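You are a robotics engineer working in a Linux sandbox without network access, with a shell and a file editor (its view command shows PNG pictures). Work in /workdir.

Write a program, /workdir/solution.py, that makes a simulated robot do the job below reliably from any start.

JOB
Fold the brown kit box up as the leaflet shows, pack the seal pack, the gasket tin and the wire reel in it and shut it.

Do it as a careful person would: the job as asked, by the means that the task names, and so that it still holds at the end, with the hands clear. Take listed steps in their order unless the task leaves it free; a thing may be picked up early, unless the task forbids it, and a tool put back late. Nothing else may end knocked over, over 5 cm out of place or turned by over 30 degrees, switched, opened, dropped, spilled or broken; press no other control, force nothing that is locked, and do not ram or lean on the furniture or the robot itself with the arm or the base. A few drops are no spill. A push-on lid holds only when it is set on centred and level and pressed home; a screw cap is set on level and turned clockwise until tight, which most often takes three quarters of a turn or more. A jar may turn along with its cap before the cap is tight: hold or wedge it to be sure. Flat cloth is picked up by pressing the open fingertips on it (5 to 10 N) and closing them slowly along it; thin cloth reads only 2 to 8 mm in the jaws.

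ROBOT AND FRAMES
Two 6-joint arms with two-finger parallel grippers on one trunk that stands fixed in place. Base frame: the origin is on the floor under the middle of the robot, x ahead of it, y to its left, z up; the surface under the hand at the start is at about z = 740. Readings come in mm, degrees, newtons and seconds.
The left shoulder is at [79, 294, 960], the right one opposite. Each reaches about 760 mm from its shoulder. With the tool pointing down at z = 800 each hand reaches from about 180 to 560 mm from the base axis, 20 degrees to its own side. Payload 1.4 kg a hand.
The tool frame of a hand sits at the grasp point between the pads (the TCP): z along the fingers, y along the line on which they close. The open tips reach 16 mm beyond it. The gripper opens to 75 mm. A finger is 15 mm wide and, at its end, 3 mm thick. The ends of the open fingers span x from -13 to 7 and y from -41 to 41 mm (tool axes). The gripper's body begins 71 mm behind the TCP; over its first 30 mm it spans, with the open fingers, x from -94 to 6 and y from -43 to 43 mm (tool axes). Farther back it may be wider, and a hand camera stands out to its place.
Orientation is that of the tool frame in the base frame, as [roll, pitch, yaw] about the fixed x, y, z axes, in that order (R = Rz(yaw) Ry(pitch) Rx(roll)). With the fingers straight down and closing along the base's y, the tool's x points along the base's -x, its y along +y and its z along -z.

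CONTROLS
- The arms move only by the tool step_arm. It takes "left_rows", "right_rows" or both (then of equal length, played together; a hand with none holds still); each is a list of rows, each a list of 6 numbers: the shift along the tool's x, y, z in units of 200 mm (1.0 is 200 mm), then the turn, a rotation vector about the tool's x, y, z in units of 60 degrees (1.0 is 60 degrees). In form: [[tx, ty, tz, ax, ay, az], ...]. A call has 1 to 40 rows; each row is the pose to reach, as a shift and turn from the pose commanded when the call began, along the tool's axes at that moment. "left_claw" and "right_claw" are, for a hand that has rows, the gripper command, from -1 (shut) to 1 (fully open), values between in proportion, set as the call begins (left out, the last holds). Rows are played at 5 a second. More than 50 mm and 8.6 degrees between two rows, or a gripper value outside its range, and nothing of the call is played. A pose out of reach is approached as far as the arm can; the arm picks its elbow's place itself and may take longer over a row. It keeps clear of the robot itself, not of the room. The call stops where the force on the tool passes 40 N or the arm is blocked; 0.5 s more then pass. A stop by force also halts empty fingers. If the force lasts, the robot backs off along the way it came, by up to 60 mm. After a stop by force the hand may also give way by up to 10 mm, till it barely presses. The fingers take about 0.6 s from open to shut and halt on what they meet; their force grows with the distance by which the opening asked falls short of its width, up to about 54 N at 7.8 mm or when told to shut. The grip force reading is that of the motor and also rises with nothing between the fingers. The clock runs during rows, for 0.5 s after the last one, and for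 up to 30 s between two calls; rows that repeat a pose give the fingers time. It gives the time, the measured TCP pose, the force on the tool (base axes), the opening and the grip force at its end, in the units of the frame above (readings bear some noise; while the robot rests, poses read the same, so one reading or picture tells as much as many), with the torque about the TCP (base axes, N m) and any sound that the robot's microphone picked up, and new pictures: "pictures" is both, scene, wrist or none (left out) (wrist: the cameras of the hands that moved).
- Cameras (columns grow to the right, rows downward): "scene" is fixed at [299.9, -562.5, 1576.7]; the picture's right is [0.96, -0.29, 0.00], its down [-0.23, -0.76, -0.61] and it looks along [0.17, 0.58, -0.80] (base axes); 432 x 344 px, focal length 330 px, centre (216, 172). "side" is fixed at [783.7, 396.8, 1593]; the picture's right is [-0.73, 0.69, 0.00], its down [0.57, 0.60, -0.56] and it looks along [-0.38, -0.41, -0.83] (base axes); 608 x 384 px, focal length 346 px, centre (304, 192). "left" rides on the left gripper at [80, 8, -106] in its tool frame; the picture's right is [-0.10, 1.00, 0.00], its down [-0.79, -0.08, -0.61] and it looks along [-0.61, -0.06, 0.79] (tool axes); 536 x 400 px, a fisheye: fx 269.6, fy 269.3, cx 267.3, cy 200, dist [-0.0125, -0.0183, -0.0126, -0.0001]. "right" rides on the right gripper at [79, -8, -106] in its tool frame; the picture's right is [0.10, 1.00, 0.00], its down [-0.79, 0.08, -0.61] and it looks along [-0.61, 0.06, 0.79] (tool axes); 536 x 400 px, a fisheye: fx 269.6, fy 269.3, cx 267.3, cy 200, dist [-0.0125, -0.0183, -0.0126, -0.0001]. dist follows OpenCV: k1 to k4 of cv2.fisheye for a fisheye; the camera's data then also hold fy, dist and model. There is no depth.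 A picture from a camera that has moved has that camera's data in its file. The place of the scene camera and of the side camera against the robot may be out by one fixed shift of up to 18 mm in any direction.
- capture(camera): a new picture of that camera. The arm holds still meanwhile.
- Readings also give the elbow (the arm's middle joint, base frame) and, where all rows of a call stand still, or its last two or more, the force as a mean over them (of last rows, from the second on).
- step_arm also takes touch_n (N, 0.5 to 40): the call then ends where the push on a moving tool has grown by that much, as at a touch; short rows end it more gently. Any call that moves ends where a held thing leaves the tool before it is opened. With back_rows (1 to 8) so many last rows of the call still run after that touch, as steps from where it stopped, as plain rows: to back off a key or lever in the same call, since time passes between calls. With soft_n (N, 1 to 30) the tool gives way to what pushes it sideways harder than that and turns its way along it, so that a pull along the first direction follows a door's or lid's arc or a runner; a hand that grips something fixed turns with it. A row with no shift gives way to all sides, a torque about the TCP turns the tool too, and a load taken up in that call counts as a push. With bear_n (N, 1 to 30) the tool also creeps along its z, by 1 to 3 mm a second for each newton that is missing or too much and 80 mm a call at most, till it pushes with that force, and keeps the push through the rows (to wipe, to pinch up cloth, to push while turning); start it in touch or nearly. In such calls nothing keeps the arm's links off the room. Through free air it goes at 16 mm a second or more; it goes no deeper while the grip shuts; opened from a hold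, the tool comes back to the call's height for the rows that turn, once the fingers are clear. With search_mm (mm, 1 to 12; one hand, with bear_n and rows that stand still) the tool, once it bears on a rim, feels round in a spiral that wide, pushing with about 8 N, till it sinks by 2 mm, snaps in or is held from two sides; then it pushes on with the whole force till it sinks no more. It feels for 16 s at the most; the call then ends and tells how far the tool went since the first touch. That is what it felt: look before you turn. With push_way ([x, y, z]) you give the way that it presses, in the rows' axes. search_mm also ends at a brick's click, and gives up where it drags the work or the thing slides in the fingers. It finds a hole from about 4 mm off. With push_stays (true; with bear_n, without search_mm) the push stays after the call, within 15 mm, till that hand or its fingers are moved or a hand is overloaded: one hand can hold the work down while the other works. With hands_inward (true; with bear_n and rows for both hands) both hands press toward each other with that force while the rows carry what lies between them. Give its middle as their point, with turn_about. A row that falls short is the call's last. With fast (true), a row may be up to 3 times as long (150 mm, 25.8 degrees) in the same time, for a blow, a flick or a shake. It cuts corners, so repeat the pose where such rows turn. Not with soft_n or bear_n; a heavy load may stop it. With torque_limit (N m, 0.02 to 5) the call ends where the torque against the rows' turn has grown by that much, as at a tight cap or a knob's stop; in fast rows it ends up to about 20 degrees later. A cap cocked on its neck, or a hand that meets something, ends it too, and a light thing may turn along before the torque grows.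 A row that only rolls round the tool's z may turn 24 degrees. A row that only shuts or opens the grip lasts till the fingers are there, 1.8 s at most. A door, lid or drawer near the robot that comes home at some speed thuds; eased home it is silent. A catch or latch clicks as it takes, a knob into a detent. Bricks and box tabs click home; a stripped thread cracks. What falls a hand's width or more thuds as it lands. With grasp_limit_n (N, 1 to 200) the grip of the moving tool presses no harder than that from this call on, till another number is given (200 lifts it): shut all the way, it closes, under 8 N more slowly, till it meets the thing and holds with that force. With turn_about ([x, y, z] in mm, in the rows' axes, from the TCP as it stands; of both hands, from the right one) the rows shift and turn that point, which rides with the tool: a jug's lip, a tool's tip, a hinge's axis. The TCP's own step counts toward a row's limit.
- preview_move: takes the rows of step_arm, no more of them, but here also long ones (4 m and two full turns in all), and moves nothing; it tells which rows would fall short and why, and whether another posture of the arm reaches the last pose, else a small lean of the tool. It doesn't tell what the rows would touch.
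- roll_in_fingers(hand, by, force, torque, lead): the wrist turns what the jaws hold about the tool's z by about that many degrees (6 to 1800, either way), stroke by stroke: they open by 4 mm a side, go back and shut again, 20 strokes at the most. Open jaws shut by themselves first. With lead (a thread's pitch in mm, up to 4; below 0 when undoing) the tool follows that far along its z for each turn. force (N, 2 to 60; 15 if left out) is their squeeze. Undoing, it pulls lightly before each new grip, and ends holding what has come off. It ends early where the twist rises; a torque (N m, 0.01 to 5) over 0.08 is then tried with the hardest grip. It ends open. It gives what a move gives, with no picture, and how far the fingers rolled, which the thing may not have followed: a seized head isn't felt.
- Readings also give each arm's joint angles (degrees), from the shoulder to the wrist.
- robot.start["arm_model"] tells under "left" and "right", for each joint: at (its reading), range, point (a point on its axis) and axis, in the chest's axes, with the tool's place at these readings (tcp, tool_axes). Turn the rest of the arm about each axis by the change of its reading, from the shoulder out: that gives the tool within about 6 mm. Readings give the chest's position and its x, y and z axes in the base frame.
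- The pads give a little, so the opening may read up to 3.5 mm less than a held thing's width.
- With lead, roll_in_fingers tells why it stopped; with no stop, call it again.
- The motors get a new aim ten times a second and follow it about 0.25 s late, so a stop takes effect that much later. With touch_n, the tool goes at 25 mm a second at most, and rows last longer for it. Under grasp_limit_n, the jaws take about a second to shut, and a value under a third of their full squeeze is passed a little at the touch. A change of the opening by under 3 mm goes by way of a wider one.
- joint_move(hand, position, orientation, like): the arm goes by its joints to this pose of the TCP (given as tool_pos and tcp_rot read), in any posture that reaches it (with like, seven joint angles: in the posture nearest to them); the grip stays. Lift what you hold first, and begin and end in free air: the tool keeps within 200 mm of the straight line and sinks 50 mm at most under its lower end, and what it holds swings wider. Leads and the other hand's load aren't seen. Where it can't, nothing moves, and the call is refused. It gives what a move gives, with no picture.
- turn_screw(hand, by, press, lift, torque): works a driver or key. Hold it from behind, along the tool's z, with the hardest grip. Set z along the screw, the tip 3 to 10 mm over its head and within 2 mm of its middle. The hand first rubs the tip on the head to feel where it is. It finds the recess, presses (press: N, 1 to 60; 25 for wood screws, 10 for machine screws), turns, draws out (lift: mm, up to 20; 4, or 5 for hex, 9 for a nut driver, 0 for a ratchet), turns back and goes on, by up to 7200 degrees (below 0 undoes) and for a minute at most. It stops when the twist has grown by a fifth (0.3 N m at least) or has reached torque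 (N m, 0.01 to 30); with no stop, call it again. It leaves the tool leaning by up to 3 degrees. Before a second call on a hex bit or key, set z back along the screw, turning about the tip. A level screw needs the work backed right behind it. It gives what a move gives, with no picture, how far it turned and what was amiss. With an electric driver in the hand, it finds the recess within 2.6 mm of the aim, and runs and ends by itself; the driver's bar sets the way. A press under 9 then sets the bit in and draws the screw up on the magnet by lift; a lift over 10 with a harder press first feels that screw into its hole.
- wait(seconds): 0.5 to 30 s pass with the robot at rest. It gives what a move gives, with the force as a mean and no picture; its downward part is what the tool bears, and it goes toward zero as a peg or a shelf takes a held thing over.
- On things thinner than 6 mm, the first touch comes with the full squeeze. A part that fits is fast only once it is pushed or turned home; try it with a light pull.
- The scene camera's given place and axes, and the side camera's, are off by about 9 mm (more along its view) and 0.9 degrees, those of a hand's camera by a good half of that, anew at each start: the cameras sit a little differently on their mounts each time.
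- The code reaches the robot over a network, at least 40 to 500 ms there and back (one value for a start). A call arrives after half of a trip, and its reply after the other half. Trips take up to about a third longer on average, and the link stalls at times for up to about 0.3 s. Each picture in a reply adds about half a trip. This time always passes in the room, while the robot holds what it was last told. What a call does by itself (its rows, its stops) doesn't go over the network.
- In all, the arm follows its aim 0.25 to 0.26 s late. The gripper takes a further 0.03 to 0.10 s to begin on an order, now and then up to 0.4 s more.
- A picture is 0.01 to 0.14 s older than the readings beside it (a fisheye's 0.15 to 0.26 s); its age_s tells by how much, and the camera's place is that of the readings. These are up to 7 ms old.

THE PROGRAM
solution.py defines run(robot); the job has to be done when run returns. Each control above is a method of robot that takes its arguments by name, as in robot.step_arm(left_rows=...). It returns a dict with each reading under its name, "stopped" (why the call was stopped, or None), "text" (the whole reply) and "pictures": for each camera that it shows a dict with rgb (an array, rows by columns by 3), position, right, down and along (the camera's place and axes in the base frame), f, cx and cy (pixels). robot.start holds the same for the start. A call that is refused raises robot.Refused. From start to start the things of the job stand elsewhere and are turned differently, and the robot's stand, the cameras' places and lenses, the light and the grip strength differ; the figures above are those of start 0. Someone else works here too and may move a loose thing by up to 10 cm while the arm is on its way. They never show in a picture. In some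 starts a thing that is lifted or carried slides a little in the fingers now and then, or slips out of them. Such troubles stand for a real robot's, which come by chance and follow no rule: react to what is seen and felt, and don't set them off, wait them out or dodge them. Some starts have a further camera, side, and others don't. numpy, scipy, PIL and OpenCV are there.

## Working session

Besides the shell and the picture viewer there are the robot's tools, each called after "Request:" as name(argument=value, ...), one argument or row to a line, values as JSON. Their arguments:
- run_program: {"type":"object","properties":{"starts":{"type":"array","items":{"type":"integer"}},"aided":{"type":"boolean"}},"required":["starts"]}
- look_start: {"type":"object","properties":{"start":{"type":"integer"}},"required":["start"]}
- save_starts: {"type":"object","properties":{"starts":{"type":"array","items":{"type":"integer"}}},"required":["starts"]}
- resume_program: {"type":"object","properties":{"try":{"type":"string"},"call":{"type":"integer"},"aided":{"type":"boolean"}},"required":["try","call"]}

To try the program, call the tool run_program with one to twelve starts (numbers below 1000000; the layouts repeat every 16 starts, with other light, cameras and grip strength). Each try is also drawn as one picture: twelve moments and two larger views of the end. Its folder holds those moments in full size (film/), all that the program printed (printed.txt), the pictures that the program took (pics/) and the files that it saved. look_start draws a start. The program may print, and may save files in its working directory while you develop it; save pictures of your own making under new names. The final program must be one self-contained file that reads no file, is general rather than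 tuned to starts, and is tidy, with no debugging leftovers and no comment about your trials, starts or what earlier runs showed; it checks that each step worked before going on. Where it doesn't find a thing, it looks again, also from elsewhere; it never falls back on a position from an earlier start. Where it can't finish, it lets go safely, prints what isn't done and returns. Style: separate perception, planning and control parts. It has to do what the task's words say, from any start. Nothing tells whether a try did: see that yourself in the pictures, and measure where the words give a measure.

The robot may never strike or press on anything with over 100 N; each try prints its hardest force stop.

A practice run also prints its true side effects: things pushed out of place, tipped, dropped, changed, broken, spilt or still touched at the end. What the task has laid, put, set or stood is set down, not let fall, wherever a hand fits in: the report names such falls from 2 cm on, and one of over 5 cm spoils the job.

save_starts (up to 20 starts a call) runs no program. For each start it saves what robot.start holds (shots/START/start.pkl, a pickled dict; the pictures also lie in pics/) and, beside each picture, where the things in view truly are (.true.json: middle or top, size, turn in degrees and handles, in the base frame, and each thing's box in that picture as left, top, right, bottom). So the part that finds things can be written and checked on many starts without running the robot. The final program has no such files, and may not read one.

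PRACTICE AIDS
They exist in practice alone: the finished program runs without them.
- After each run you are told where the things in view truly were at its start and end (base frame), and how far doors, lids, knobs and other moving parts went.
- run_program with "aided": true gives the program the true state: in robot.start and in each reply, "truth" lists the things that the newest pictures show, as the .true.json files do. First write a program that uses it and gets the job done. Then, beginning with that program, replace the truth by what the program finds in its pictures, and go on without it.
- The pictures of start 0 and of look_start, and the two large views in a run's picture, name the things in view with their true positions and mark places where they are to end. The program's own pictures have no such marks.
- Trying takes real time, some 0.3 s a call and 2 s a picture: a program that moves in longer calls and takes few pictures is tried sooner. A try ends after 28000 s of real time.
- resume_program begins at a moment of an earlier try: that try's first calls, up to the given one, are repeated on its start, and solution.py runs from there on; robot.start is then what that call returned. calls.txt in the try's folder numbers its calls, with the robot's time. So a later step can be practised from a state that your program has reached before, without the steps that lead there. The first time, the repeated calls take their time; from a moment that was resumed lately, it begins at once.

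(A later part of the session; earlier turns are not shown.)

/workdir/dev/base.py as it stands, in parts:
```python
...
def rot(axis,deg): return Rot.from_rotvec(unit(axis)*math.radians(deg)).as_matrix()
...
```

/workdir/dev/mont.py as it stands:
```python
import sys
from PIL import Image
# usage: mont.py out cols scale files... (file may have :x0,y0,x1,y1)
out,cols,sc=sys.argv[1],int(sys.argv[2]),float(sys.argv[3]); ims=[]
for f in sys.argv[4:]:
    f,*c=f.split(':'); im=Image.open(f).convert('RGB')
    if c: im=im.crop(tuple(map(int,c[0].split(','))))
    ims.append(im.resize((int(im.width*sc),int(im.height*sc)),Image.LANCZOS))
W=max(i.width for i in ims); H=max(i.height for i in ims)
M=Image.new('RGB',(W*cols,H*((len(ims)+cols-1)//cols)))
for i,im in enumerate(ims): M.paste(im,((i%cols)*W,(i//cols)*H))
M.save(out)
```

Request:
run_program(
  starts=[12,4],
  aided=true,
)

```text
start 12: the program ran to its end; ended at 129 s after 71 calls; force stops 0; side effects: none; picture: runs/003_start12/film.png
truly, at the start (base frame, mm): brown kit box middle [424.0, 27.0, 741.0], turned -175.0 degrees; seal pack middle [353.0, 302.0, 750.0], turned 137.0 degrees; brown kit box inside top [425.0, 25.0, 743.0], turned -175.0 degrees; gasket tin middle [560.0, 323.0, 749.0], turned 17.0 degrees; wire reel middle [328.0, -395.0, 749.0], turned -145.0 degrees; brown kit box right back ear middle [322.0, -88.0, 741.0], turned to 0.0 degrees (shut 90.0, open 0.0); brown kit box right side middle [314.0, 18.0, 741.0], turned to 0.0 degrees (shut 90.0, open 0.0); diaphragm middle [370.0, 575.0, 751.0], turned -90.0 degrees; brown kit box right lid wing middle [341.0, -191.0, 741.0], turned to 0.0 degrees (shut 90.0, open 0.0); scrap tray middle [430.0, 435.0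, 752.0], turned -90.0 degrees; brown kit box back wall middle [433.0, -79.0, 741.0], turned to -0.0 degrees (shut 90.0, open 0.0); ring nut middle [325.0, 670.0, 748.0], turned -90.0 degrees; brown kit box right front ear middle [305.0, 125.0, 741.0], turned to -0.0 degrees (shut 90.0, open 0.0); brown kit box lid middle [441.0, -180.0, 741.0], turned to 0.0 degrees (shut 90.0, open 0.0); brown kit box front wall middle [416.0, 133.0, 741.0], turned to -0.0 degrees (shut 90.0, open 0.0); torn diaphragm middle [500.0, 575.0, 751.0], turned -90.0 degrees
truly, at the end (base frame, mm): brown kit box middle [424.0, 27.0, 741.0], turned -175.0 degrees; seal pack middle [353.0, 302.0, 750.0], turned 137.0 degrees; brown kit box inside top [425.0, 25.0, 743.0], turned -175.0 degrees; gasket tin middle [560.0, 323.0, 749.0], turned 17.0 degrees; wire reel middle [328.0, -395.0, 749.0], turned -145.0 degrees; brown kit box right front ear middle [305.0, 125.0, 741.0], turned to -0.0 degrees (shut 90.0, open 0.0); brown kit box front wall middle [416.0, 133.0, 741.0], turned to -0.0 degrees (shut 90.0, open 0.0); brown kit box wall top middle [413.0, 161.0, 741.0], turned to -0.0 degrees (shut 90.0, open 0.0); brown kit box inner wall middle [411.0, 188.0, 741.0], turned to 0.0 degrees (shut 90.0, open 0.0); brown kit box right side middle [314.0, 18.0, 741.0], turned to 0.0 degrees (shut 90.0, open 0.0); brown kit box right back ear middle [322.0, -88.0, 741.0], turned to 0.0 degrees (shut 90.0, open 0.0); brown kit box back wall middle [433.0, -79.0, 741.0], turned to -0.0 degrees (shut 90.0, open 0.0); brown kit box right lid wing middle [341.0, -191.0, 741.0], turned to 0.0 degrees (shut 90.0, open 0.0); brown kit box left front ear middle [526.0, 143.0, 741.0], turned to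 -0.0 degrees (shut 90.0, open 0.0); brown kit box lid middle [441.0, -180.0, 741.0], turned to 0.0 degrees (shut 90.0, open 0.0); brown kit box left side middle [535.0, 36.0, 741.0], turned to 0.0 degrees (shut 90.0, open 0.0)
truly, parts that move: brown kit box right back ear turns from 90 (shut) to 0 (open) degrees: 0 at the start, 0 to 0 on the way, 0 at the end; brown kit box right side turns from 90 (shut) to 0 (open) degrees: 0 at the start, 0 to 0 on the way, 0 at the end; brown kit box right lid wing turns from 90 (shut) to 0 (open) degrees: 0 at the start, 0 to 0 on the way, 0 at the end; brown kit box back wall turns from 90 (shut) to 0 (open) degrees: -0 at the start, -0 to -0 on the way, -0 at the end; brown kit box right front ear turns from 90 (shut) to 0 (open) degrees: -0 at the start, -0 to -0 on the way, -0 at the end; brown kit box lid turns from 90 (shut) to 0 (open) degrees: 0 at the start, 0 to 0 on the way, 0 at the end; brown kit box front wall turns from 90 (shut) to 0 (open) degrees: -0 at the start, -0 to -0 on the way, -0 at the end; brown kit box lid flap turns from 90 (shut) to 0 (open) degrees: 0 at the start, 0 to 0 on the way, 0 at the end
15.8 102.2  94.3]
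r p[328.5   3.  828.8] dp[-1.9  0.9 -2.9] dr[-0.3  0.1  0.1] F[ 0.1  0.9 -0.6] w74.9 [ 44.9  17.4 127.1   5.9  96.9  81.4]
r p[315.9 -71.7 817.1] dp[-1.2 -0.2  0.7] dr[-0.2 -0.4  0.1] F[-0.1  0.6  0.4] w74.9 [ 16.8  29.6 129.4   9.8  46.6  70.6]
r p[337.5  22.8 839.1] dp[-1.4 -0.9  2.9] dr[ 0.3 -0.   0.3] F[-1.4 -1.2  0.7] w74.9 [ 41.4  23.  118.2  12.8  84.8  85.3]
r p[336.4  13.7 841.4] dp[ 0.3 -0.5 -2.3] dr[ 0.   0.4 -0.3] F[-0.3 -0.2  0.2] w74.9 [ 54.   27.3 103.8  27.6  95.1 -32.9]
r p[342.2  23.  834.8] dp[-1.3  1.  -2.5] dr[-0.4  0.1  0.5] F[ 1.1  0.8 -0.2] w74.9 [ 45.9  29.2 101.7  33.8  97.7  77.4]
r p[432.9 -21.7 877.4] dp[-0.3 -0.   1. ] dr[ 0.  -0.4 -0.2] F[-1.4  0.1  0.2] w74.9 [34.3 55.1 47.  73.2 80.4 -9.9]
r p[383.4  -5.2 905.1] dp[-0.8  0.6 -2.8] dr[-0.3 -0.   0.4] F[ 1.8  1.3 -0.2] w74.9 [27.4 30.8 90.7 47.7 63.6 76.6]
r p[323.5 -35.8 910.6] dp[1.2 1.  0.6] dr[-0.1  0.4 -0.2] F[0.8 0.8 0.1] w74.9 [ 28.3   2.5 135.    6.2  65.7  76.2]
r p[356.9   3.1 856.8] dp[ 0.8 -0.   1.8] dr[ 0.4 -0.  -0.2] F[-1.4 -0.2  0.2] w74.9 [41.2 46.3 68.7 63.3 81.6 11.6]
r p[324.2   2.8 806.2] dp[-0.6 -0.8 -1.3] dr[-0.2  0.3  0.2] F[ 0.8 -0.2 -0.8] w74.9 [ 38.5  25.2 123.6   4.8  78.4  66.2]
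r p[321.8 -14.4 820.6] dp[ 1.  -0.2 -1. ] dr[ 0.3 -0.1  0. ] F[ 0.1  0.3 -0.4] w74.9 [ 43.7  18.1 126.1  11.8  95.6  79.4]
r p[387.5  67.9 833.4] dp[ 0.8 -0.2  2.9] dr[ 0.1 -0.2 -0.2] F[0.7 0.4 0.9] w74.9 [ 38.3  35.8 103.9   7.6  73.5  68.2]
r p[339.3  97.6 828.6] dp[-0.1 -0.3  1.6] dr[ 0.2  0.2 -0. ] F[-0.9 -0.5  0.8] w74.9 [52.6 40.7 85.5 33.6 95.7 55.8]
r p[323.2  33.1 895.8] dp[-1.3  0.8  2.1] dr[0.4 0.3 0.5] F[-0.4 -0.6  0. ] w74.9 [ 51.8  46.6  58.4  78.6 103.2  57.4]
r p[400.5 -18.8 862.8] dp[ 1.4 -1.1  2.3] dr[-0.  -0.4 -0. ] F[-2.2 -1.1  0.8] w74.9 [42.4 51.3 57.9 68.9 96.3 -2.5]
l p[330.3 120.5 860. ] dp[0.3 0.5 0. ] dr[ 0.1 -0.1  0.3] F[ 0.3  0.7 -0.3] w75.2 r p[328.6 -38.3 902.2] dp[-1.4  1.7  2.2] dr[ 0.8 -0.1  0. ] F[-0.5 -0.6 -0.4] w74.9
l p[330.2 120.4 860. ] dp[0.2 0.4 0. ] dr[ 0.1 -0.1  0.3] F[ 0.1 -0.6  0. ] w75.2 r p[332.3 -41.1 898.6] dp[ 2.3 -1.1 -1.4] dr[-0.2  0.3  9.9] F[0.5 1.1 0.3] w74.9
l p[330.1 120.4 860. ] dp[0.1 0.4 0. ] dr[ 0.1 -0.1  0.3] F[1.2 0.1 0.2] w75.2 r p[332.7 -41.9 900.9] dp[ 2.7 -1.9  0.9] dr[ 0.2 -0.1  9.7] F[-0.7  0.7 -0.2] w0.0
l p[330.1 120.4 860. ] dp[0.1 0.4 0. ] dr[ 0.1 -0.1  0.3] F[ 0.1 -0.3 -0.1] w75.2 r p[332.2 -41.9 898.6] dp[ 2.2 -1.9 -1.4] dr[-0.   0.3  9.8] F[ 0.1 -0.1  1. ] w0.0
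168.61101603507996

start 4: the program ran to its end; ended at 137 s after 67 calls; force stops 0; side effects: none; picture: runs/003_start4/film.png
truly, at the start (base frame, mm): brown kit box middle [385.0, 93.0, 741.0], turned -169.0 degrees; seal pack middle [265.0, 358.0, 750.0], turned 80.0 degrees; brown kit box inside top [385.0, 91.0, 743.0], turned -169.0 degrees; gasket tin middle [521.0, 286.0, 749.0], turned 124.0 degrees; wire reel middle [289.0, -296.0, 749.0], turned 158.0 degrees; brown kit box right back ear middle [295.0, -31.0, 741.0], turned to 0.0 degrees (shut 90.0, open 0.0); brown kit box right side middle [276.0, 73.0, 741.0], turned to 0.0 degrees (shut 90.0, open 0.0); brown kit box right lid wing middle [325.0, -132.0, 741.0], turned to 0.0 degrees (shut 90.0, open 0.0); brown kit box back wall middle [405.0, -11.0, 741.0], turned to -0.0 degrees (shut 90.0, open 0.0); brown kit box inner wall middle [355.0, 252.0, 741.0], turned to 0.0 degrees (shut 90.0, open 0.0); brown kit box wall top middle [360.0, 225.0, 741.0], turned to -0.0 degrees (shut 90.0, open 0.0); brown kit box front wall middle [365.0, 198.0, 741.0], turned to -0.0 degrees (shut 90.0, open 0.0); brown kit box right front ear middle [256.0, 178.0, 741.0], turned to -0.0 degrees (shut 90.0, open 0.0); brown kit box lid middle [423.0, -111.0, 741.0], turned to 0.0 degrees (shut 90.0, open 0.0); brown kit box left front ear middle [474.0, 219.0, 741.0], turned to -0.0 degrees (shut 90.0, open 0.0); brown kit box left back ear middle [514.0, 10.0, 741.0], turned to 0.0 degrees (shut 90.0, open 0.0)
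truly, at the end (base frame, mm): brown kit box middle [404.0, 55.0, 742.0], turned -168.0 degrees; seal pack middle [265.0, 358.0, 750.0], turned 80.0 degrees; brown kit box inside top [404.0, 54.0, 743.0], turned -168.0 degrees; gasket tin middle [521.0, 286.0, 749.0], turned 124.0 degrees; wire reel middle [289.0, -296.0, 749.0], turned 158.0 degrees; box leaflet middle [680.0, -76.0, 873.0], turned -96.0 degrees; brown kit box left lid wing middle [545.0, -131.0, 742.0], turned to 0.0 degrees (shut 90.0, open 0.0); brown kit box lid flap middle [464.0, -242.0, 741.0], turned to 0.0 degrees (shut 90.0, open 0.0); brown kit box lid middle [445.0, -148.0, 741.0], turned to 0.0 degrees (shut 90.0, open 0.0); scrap tray middle [380.0, 485.0, 752.0], turned -90.0 degrees; brown kit box left back ear middle [534.0, -26.0, 742.0], turned to 0.0 degrees (shut 90.0, open 0.0); brown kit box inner wall middle [371.0, 214.0, 742.0], turned to 0.0 degrees (shut 90.0, open 0.0); brown kit box right lid wing middle [347.0, -171.0, 742.0], turned to 0.0 degrees (shut 90.0, open 0.0); brown kit box back wall middle [425.0, -49.0, 742.0], turned to -0.0 degrees (shut 90.0, open 0.0); brown kit box wall top middle [377.0, 187.0, 742.0], turned to 0.0 degrees (shut 90.0, open 0.0); diaphragm middle [320.0, 625.0, 751.0], turned -90.0 degrees
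truly, parts that move: brown kit box right back ear turns from 90 (shut) to 0 (open) degrees: 0 at the start, 0 to 0 on the way, 0 at the end; brown kit box right side turns from 90 (shut) to 0 (open) degrees: 0 at the start, 0 to 0.1 on the way, 0.1 at the end; brown kit box right lid wing turns from 90 (shut) to 0 (open) degrees: 0 at the start, 0 to 0 on the way, 0 at the end; brown kit box back wall turns from 90 (shut) to 0 (open) degrees: -0 at the start, -0.1 to -0 on the way, -0 at the end; brown kit box inner wall turns from 90 (shut) to 0 (open) degrees: 0 at the start, 0 to 0 on the way, 0 at the end; brown kit box wall top turns from 90 (shut) to 0 (open) degrees: -0 at the start, -0 to -0 on the way, 0 at the end; brown kit box front wall turns from 90 (shut) to 0 (open) degrees: -0 at the start, -0 to -0 on the way, 0 at the end; brown kit box right front ear turns from 90 (shut) to 0 (open) degrees: -0 at the start, -0 to 0.1 on the way, 0.1 at the end
l p[275.2  22.9 812.5] dp[ 1.   1.4 -1.5] dr[0.3 0.2 0.2] F[ 0.4  0.4 -0.3] w75.2 [ 43.   14.8 134.5   8.9  85.1  82.6]
l p[288.6  63.6 801.6] dp[-0.   1.3 -0.6] dr[0.1 0.8 0.2] F[ 0.9 -1.6 -0.1] w75.2 [ 55.6  20.9 125.   20.   99.2 -39.5]
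l p[349.9 134.  809.5] dp[-1.   0.3 -0.3] dr[-0.5  0.2  0. ] F[-0.2  1.   0.2] w75.2 [ 42.5  29.3 111.6  41.3 101.5 -70.5]
l p[308.8  75.3 844.3] dp[ 0.5  1.1 -2.3] dr[0.1 0.5 0.3] F[1.1 0.3 0.5] w75.2 [ 57.9   8.  137.8  11.3 107.1 -80.6]
r p[290.8  64.9 835.1] dp[-0.6 -3.2  3.4] dr[0.1 0.1 0.1] F[ 0.3 -0.7  0.8] w74.9 [ 57.   23.  117.6  11.7 102.7  83.3]
r p[391.2 122.3 801.9] dp[-0.2  3.7  7.1] dr[ 0.9 -0.4  0.2] F[-0.4  0.8  1.5] w74.9 [ 55.6  42.  105.4  -8.3  87.7 -81.7]
r p[369.3 102.1 808.3] dp[ 91.2 107.6  -8.1] dr[  21.2   91.9 -104.2] F[1.1 1.5 0.2] w74.8 [ 31.3  27.5 133.3  -4.2  50.9  76.1]
r p[369.4 101.7 807.9] dp[ 69.5  12.  -28.3] dr[  55.2   79.9 -119.7] F[0.6 0.5 0.2] w74.8 [ 52.8  27.5 110.5  15.5  89.8  87.3]
r p[369.3 101.7 807.8] dp[ 72.2  21.5 -35.9] dr[  0.4 -43.6  67.6] F[0.7 1.  0.9] w74.8 [ 64.3  34.3  93.1  32.6  98.7 -32.5]
r p[362.2 107.9 794.6] dp[ 57.7  19.9 -42.7] dr[ -1.1 -42.1  69.2] F[-0.6  0.3  0.5] w74.9 [ 56.2  36.   90.   40.1 100.2  78.3]
r p[394.  150.8 888.3] dp[ -0.2 106.5  11.9] dr[ -0.6 -42.1  68.7] F[-0.5 -1.3  0. ] w74.9 [43.7 58.6 40.2 74.9 81.3 -9.5]
r p[355.5 104.3 873.3] dp[ 10.3  44.1 -34.6] dr[ -1.3 -41.5  69.2] F[-2.5 -1.  -0.2] w74.9 [38.2 31.5 89.4 43.4 66.  78.5]
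r p[370.7  39.2 857.2] dp[ 87.4  10.  -52.8] dr[ -1.5 -41.7  68.8] F[0.4 0.2 0.3] w74.9 [ 43.6   3.9 133.2   2.3  75.2  80.7]
r p[373.  102.8 821.3] dp[ 55.9  33.7 -33.7] dr[ -1.  -41.9  68.7] F[ 0.7  0.7 -0.5] w74.9 [51.  51.9 58.3 66.6 82.  12.1]
r p[395.  100.8 782.2] dp[109.2  31.2 -25.3] dr[ -0.8 -43.6  69.1] F[-0.7  0.   3.6] w74.8 [ 50.9  28.5 117.5   5.9  84.   68.8]
r p[398.9  84.3 785.6] dp[117.1  32.5 -36. ] dr[ -0.7 -43.1  69.5] F[0.4 0.6 0.1] w74.9 [ 56.   23.6 116.8  17.1 100.5  81.2]
r p[337.9 165.1 792.5] dp[ -9.8  31.  -38. ] dr[ -1.  -42.4  68.5] F[-0.1 -1.7  0. ] w74.9 [48.5 38.9 98.   8.3 79.2 70.4]
r p[318.8 167.3 793.1] dp[ 18.4   3.4 -33.9] dr[  3.8 -49.4  66.1] F[0.2 1.4 6.3] w74.8 [61.4 49.8 68.8 42.2 98.7 56.2]
r p[390.8 132.2 850.5] dp[ 30.7  83.9 -10. ] dr[ -0.8 -41.6  69.3] F[-0.2  0.7 -0.6] w75.2 [51.8 59.7 42.4 77.1 96.5 -2.4]
r p[395.2  75.7 845. ] dp[114.6  62.3 -36. ] dr[  8.6 -33.5  45.8] F[-0.5  1.6 -1.2] w75.2 [ 67.6  25.  100.9  45.  108.  -52.7]
180.25304317474365
```

```bash
cd /workdir; ls runs/003_start12 runs/003_start4; python3 - <<'EOF'
import pickle
st,log=pickle.load(open('runs/003_start4/calib.pkl','rb'))
for h,r,p in log[16:19]: print([l for l in r['text'].split('\n') if not l.startswith(('left_','right_','chest'))], r['stopped'], [k for k in r if not k.startswith(('left_','right_','chest'))])
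EOF
python3 dev/mont.py v/a.png 2 1.5 $(ls runs/003_start12/pics/*left.png | tail -4)
```

```text
runs/003_start12:
calib.pkl
calls.txt
film
film.png
grip.pkl
pics
printed.txt
solution.py

runs/003_start4:
calib.pkl
calls.txt
film
film.png
pics
printed.txt
solution.py
['clock: 79.1', "right joints allow a turn about the tool's z of: [30.0, -150.0]"] None ['stopped', 'text', 'clock', "right joints allow a turn about the tool's z of", 'truth']
['clock: 85.3', "right joints allow a turn about the tool's z of: [200.0, -30.0]"] None ['stopped', 'text', 'clock', "right joints allow a turn about the tool's z of", 'truth']
['clock: 88.2', 'right hand out of reach, approached as far as the arm can: row 5 (row 5: joint 6 at its end (1 is at the shoulder); short by 3.0 mm and 4.0 degrees)', "right joints allow a turn about the tool's z of: [240.0, 0.0]"] None ['stopped', 'text', 'clock', 'right hand out of reach, approached as far as the arm can', "right joints allow a turn about the tool's z of", 'truth']
```

View /workdir/v/a.png

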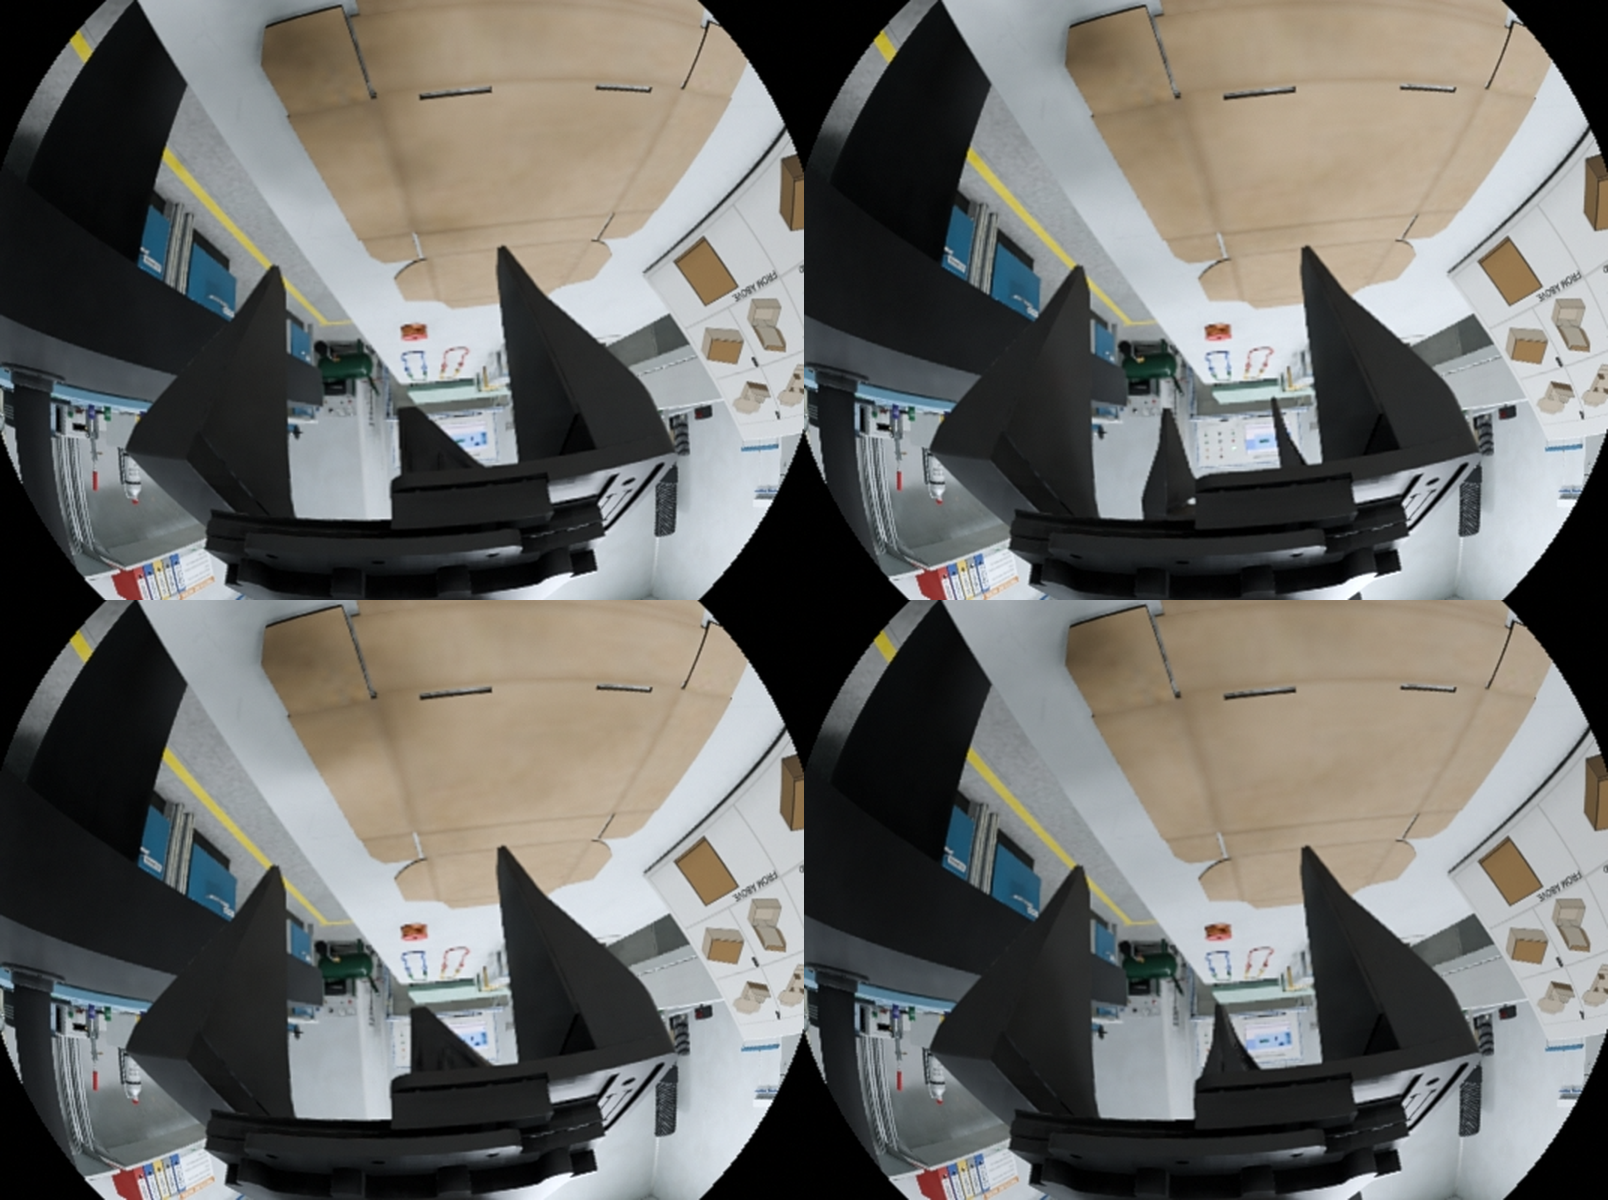

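```bash
cd /workdir && cat > dev/cam.py <<'EOF'
class Cam:
    def __init__(s,pic,p=None,R=None):
        s.pic=pic; s.rgb=pic['rgb']; s.p=np.array(pic['position'],float) if p is None else p
        s.R=Rot.from_matrix(np.column_stack([pic['right'],pic['down'],pic['along']])).as_matrix() if R is None else R
        s.f=np.array([pic['f'],pic.get('fy',pic['f'])]); s.c=np.array([pic['cx'],pic['cy']]); s.k=pic.get('dist') if pic.get('model')=='fisheye' else None
    def moved(s,d):
        return Cam(s.pic,s.p+d[:3],Rot.from_rotvec(np.radians(d[3:6])).as_matrix()@s.R)
    def project(s,P):
        X=(P-s.p)@s.R
        if s.k is None: return X[...,:2]/np.maximum(X[...,2:],1e-3)*s.f+s.c
        r=np.hypot(X[...,0],X[...,1])+1e-9; t=np.minimum(np.arctan2(r,X[...,2]),1.35); t2=t*t
        td=t*(1+t2*(s.k[0]+t2*(s.k[1]+t2*(s.k[2]+t2*s.k[3]))))
        return X[...,:2]*(td/r)[...,None]*s.f+s.c
    def rays(s,uv):
        m=(np.asarray(uv,float)-s.c)/s.f
        if s.k is None: d=np.concatenate([m,np.ones(m.shape[:-1]+(1,))],-1); d/=np.linalg.norm(d,axis=-1,keepdims=True)
        else:
            td=np.linalg.norm(m,axis=-1)+1e-9; t=td.copy()
            for _ in range(12):
                t2=t*t; t=np.minimum(td/(1+t2*(s.k[0]+t2*(s.k[1]+t2*(s.k[2]+t2*s.k[3])))),1.4)
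            d=np.concatenate([m*(np.sin(t)/td)[...,None],np.cos(t)[...,None]],-1)
        return d@s.R.T
    def on_plane(s,uv,z):
        d=s.rays(uv); return s.p+d*((z-s.p[2])/d[...,2])[...,None]
def sample(img,uv):
    sh=uv.shape[:-1]; u=uv.reshape(-1,2).astype(np.float32); n=len(u); pad=(-n)%1024
    u=np.vstack([u,np.zeros((pad,2),np.float32)]).reshape(-1,1024,2)
    o=cv2.remap(img,u[...,0],u[...,1],cv2.INTER_LINEAR)
    return o.reshape((-1,)+img.shape[2:])[:n].reshape(sh+img.shape[2:])
def box_truth(things):
    T={t['name']:t for t in things}; b=T['brown kit box']; c=np.array(b['centre'],float); c[2]=740
    a=np.radians(b['yaw']-180)
    return c,rot([0,0,1],np.degrees(a))
EOF
python3 - <<'EOF'
for f in ('base','kin','cam'): exec(open(f'/workdir/dev/{f}.py').read())
out=[]
U,V=np.meshgrid(np.arange(-160,160,.5),np.arange(-345,210,.5),indexing='ij')
for i,c in ((0,'side'),(1,'scene')):
    s=pickle.load(open(f'/workdir/shots/{i}/start.pkl','rb')); o,R=box_truth(json.load(open(f'/workdir/shots/{i}/pics/000_{c}.true.json'))['things'])
    cam=Cam(s['pictures'][c]); P=np.stack([U,V,U*0+3],-1)@R.T+o
    out.append(sample(cam.rgb,cam.project(P)))
st,log=pickle.load(open('/workdir/runs/003_start12/calib.pkl','rb')); o,R=box_truth(st['truth'])
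for k in (5,22):
    cam=Cam(log[k][2]); P=np.stack([U,V,U*0+3],-1)@R.T+o
    out.append(sample(cam.rgb,cam.project(P)))
cv2.imwrite('/workdir/v/a.png',cv2.resize(np.vstack([np.hstack(out[:2]),np.hstack(out[2:])])[...,::-1],None,fx=.7,fy=.7,interpolation=cv2.INTER_AREA))
EOF
```

```text
(no output)
```

View /workdir/v/a.png

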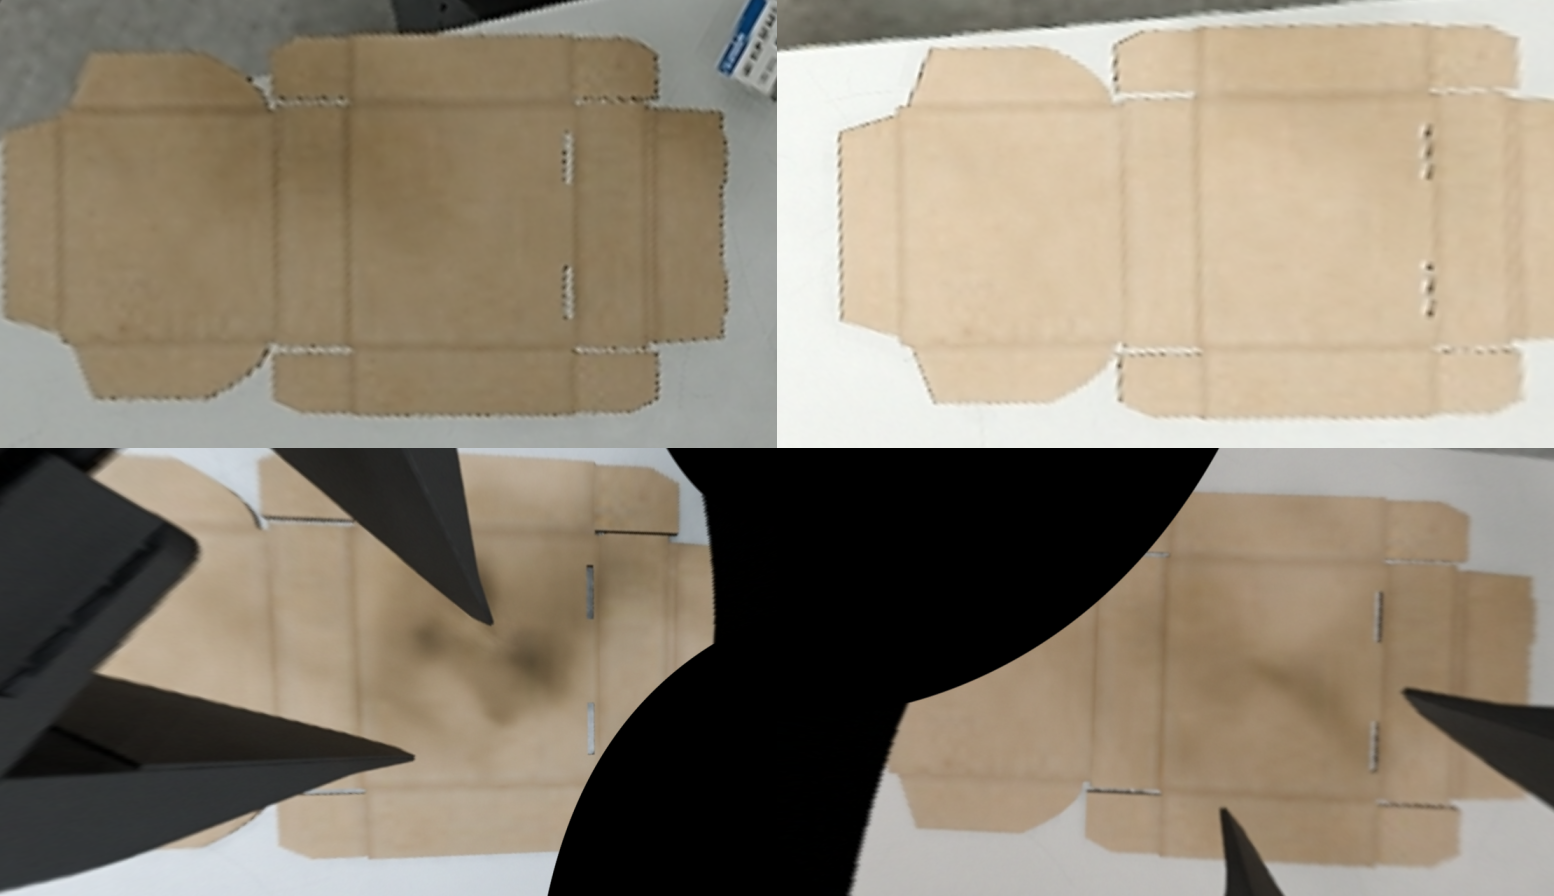

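```bash
cd /workdir && cat > dev/flat.py <<'EOF'
from scipy.optimize import least_squares
HALF=[(0,-323.5),(67.5,-323.5),(78,-283.5),(82,-283.5),(82,-276),(121,-262),(121,-200),(116,-178),(104,-155),(85,-135),
      None,(89,-133),(123,-133),(133.5,-112),(133.5,-78),(135.5,-78),(135.5,78),(133.5,78),(133.5,118),(123,137),(89,137),None,(81,137),(81,185.5),(66,185.5),None,(28,185.5),(0,185.5)]
def outline(step=6):
    P=[];N=[]
    for a,b in zip(HALF[:-1],HALF[1:]):
        if a is None or b is None: continue
        a=np.array(a,float); b=np.array(b,float); L=np.linalg.norm(b-a)
        if L<9: continue
        d=(b-a)/L; n=np.array([d[1],-d[0]])
        for t in np.linspace(3,L-3,max(2,int(L/step))):
            for m in (1,-1): P.append((a+d*t)*[m,1]); N.append(n*[m,1])
    return np.c_[np.array(P),np.full(len(P),3.)],np.c_[np.array(N),np.zeros(len(P))]
def edges(cam,P,N,reach):
    im=cam.rgb.astype(np.float32); ch=im[...,0]-im[...,2]; lum=im.mean(-1)
    uv=cam.project(P); T=np.cross(N,[0,0,1.]); t=cam.project(P+T)-uv; t/=np.linalg.norm(t,axis=1)[:,None]
    n=np.c_[t[:,1],-t[:,0]]; n*=np.sign(((cam.project(P+N)-uv)*n).sum(1))[:,None]
    s=np.arange(-reach-4,reach+4.01,.5); pts=uv[:,None]+s[None,:,None]*n[:,None]
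    prof=sum(sample(ch,pts+k*t[:,None]) for k in (-1.5,0,1.5))/3; L=sample(lum,pts)
    from scipy.ndimage import gaussian_filter1d
    g=-gaussian_filter1d(prof,2,axis=1,order=1); g[:,:8]=0; g[:,-9:]=0
    i=g.argmax(1).clip(8,len(s)-10); r=np.arange(len(P)); a,b,c=g[r,i-1],g[r,i],g[r,i+1]
    off=s[i]+.5*np.clip(.5*(a-c)/(a-2*b+c-1e-6),-1,1)
    ok=(b>3)&(L[r,i+8]>.7*L[r,i-8])&(prof[r,i-8]-prof[r,i+8]>20)&(np.linalg.norm(uv-cam.c,axis=1)<255)&(uv[:,1]>6)&(uv[:,1]<394)
    return uv+off[:,None]*n,n,ok
def fit_cam(cam,P,N):
    for reach in (25,14,8,4,3,3):
        e,n,ok=edges(cam,P,N,reach)
        if ok.sum()<20: return cam,0,99,None
        f=lambda d: np.r_[((cam.moved(d).project(P[ok])-e[ok])*n[ok]).sum(1),d[:3]/10,d[3:]/3]
        r=least_squares(f,np.zeros(6),loss='cauchy',f_scale=reach/4); cam=cam.moved(r.x)
    return cam,ok.sum(),np.median(np.abs(r.fun[:-6])),(e,ok)
EOF
cat > dev/a1.py <<'EOF'
for f in ('base','kin','cam','flat'): exec(open(f'/workdir/dev/{f}.py').read())
U,V=np.meshgrid(np.arange(-150,150,1/3),np.arange(-335,200,1/3),indexing='ij')
acc=[]; res=[]
for run,n in (('003_start12',32),('003_start4',17)):
    st,log=pickle.load(open(f'/workdir/runs/{run}/calib.pkl','rb')); o,R=box_truth(st['truth'])
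    P,N=outline(); P=P@R.T+o; N=N@R.T
    for h,r,pic in log[:n]:
        c0=Cam(pic); c,k,e,_=fit_cam(c0,P,N)
        p=np.array(r[h+'_tool_pos']); Q=c.R@c0.R.T
        print(h,k,round(e,2),'dcam',c.p-c0.p,'drot',np.degrees(Rot.from_matrix(Q).as_rotvec()),'dtcp',Q@(p-c0.p)+c.p-p)
        res.append((run,h,r,pic,c.p,c.R,k,e))
        if e<0.6 and k>60:
            W=np.stack([U,V,U*0+3],-1)@R.T+o; uv=c.project(W); im=sample(c.rgb,uv).astype(np.float32)
            w=((np.linalg.norm(uv-c.c,axis=-1)<240)&(uv[...,1]>2)&(uv[...,1]<398)&(cv2.blur(im.mean(-1),(15,15))>95))*((c.p[2]-743)/np.linalg.norm(W-c.p,axis=-1)**2*200)**4
            if not acc: acc=[0,0]
            acc[0]+=im*w[...,None]; acc[1]+=w
A=acc[0]/(acc[1][...,None]+1e-9); np.save('/workdir/v/avg.npy',A.astype(np.uint8)); pickle.dump(res,open('/workdir/v/res.pkl','wb'))
A=A.astype(np.uint8).copy()
for m in (1,):
    for a,b in zip(HALF[:-1],HALF[1:]):
        if a and b: cv2.line(A,(int((a[1]+335)*3),int((a[0]*m+150)*3)),(int((b[1]+335)*3),int((b[0]*m+150)*3)),(255,0,0))
cv2.imwrite('/workdir/v/a.png',A[...,::-1])
EOF
python3 dev/a1.py | awk 'NR%2==1'
```

```text
left 118 0.16 dcam [ 5.3 -5.4 -4.7] drot [ 4.  -2.  -0.3] dtcp [ 8.5  1.5 -6.9]
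left 151 0.31 dcam [  3.   -6.1 -12.8] drot [ 4.1 -0.1 -0.6] dtcp [  2.9   1.3 -15.1]
left 119 0.33 dcam [ 9.4 -4.9 -6.5] drot [ 4.3 -1.3  0.2] dtcp [ 11.7   2.6 -10. ]
left 137 0.25 dcam [  4.9 -11.    1.1] drot [ 3.5 -0.8  0.6] dtcp [ 7.2 -6.1 -5.3]
left 106 0.33 dcam [ -6.8   1.  -16.2] drot [ 3.2 -0.6 -1.1] dtcp [ -5.    6.5 -13.7]
left 145 0.33 dcam [ 7.3 -2.9 -3.8] drot [ 4.1 -0.7 -0. ] dtcp [ 8.3  3.1 -8.3]
left 133 0.38 dcam [  7.6 -13.4   2.2] drot [ 3.6 -1.4 -0.2] dtcp [10.1 -6.5 -2.7]
left 105 0.24 dcam [ 5.5 -9.2 -2. ] drot [ 4.  -2.7  0.1] dtcp [10.4 -2.2 -7.3]
right 151 0.33 dcam [-10.8  -7.9   3.4] drot [-1.2 -0.1  2.3] dtcp [-9.1 -5.4  4.4]
right 117 0.25 dcam [-6.9 -4.1  9.9] drot [-0.7 -0.9  1.4] dtcp [-6.  -4.3 10.2]
right 99 0.1 dcam [  6.  -17.   10.5] drot [-1.7  0.1  1.6] dtcp [  3.  -18.7   7.5]
right 128 0.29 dcam [ -4.  -10.2   8.3] drot [-0.9 -0.6  1.7] dtcp [ -5.4 -10.2   7.6]
right 196 0.3 dcam [ -8.6 -10.7   3.2] drot [-0.8 -0.7  1.5] dtcp [-8.2 -9.3  4. ]
right 155 0.21 dcam [-8.6 -9.1  3.5] drot [-1.3 -0.7  1.5] dtcp [-8.  -8.5  4.3]
right 106 0.2 dcam [ -9.1 -11.2   6. ] drot [-1.1 -0.1  1.6] dtcp [ -9.9 -10.    5.5]
right 185 0.33 dcam [-6.5 -7.5  9.5] drot [-0.7  0.4  2.4] dtcp [-6.5 -4.7  9. ]
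left 134 0.19 dcam [-9.4  0.2 -1. ] drot [-0.7 -4.3 -0.4] dtcp [-2.5 -1.4  4.8]
left 157 0.33 dcam [-17.   -1.4  -2.8] drot [ 0.1 -4.2 -0.3] dtcp [-8.9 -1.4  2. ]
left 109 0.1 dcam [-8.9  3.4 -3.2] drot [-1.4 -3.6 -0.4] dtcp [-3.5  0.7  2.9]
left 159 0.21 dcam [-17.1  -4.7   1.1] drot [-1.  -4.1 -0.1] dtcp [-11.1  -6.2   7.7]
left 107 0.3 dcam [-7.9 -8.8  6.4] drot [-0.3 -3.2  0.1] dtcp [-2.4 -9.2 10.8]
left 195 0.28 dcam [-15.5 -10.4   0.4] drot [-1.3 -3.5  0.1] dtcp [-10.3 -12.2   5.2]
left 162 0.31 dcam [-15.8  -8.6   0.4] drot [-0.7 -4.   0.5] dtcp [-9.3 -9.   6.7]
left 134 0.22 dcam [-3.  -9.5  8.3] drot [-0.8 -3.5 -1.1] dtcp [  3.4 -10.7   7.6]
right 161 0.27 dcam [ 12.1 -17.3 -14.4] drot [-5.6  2.6  1.4] dtcp [  9.1 -21.4 -18.6]
```

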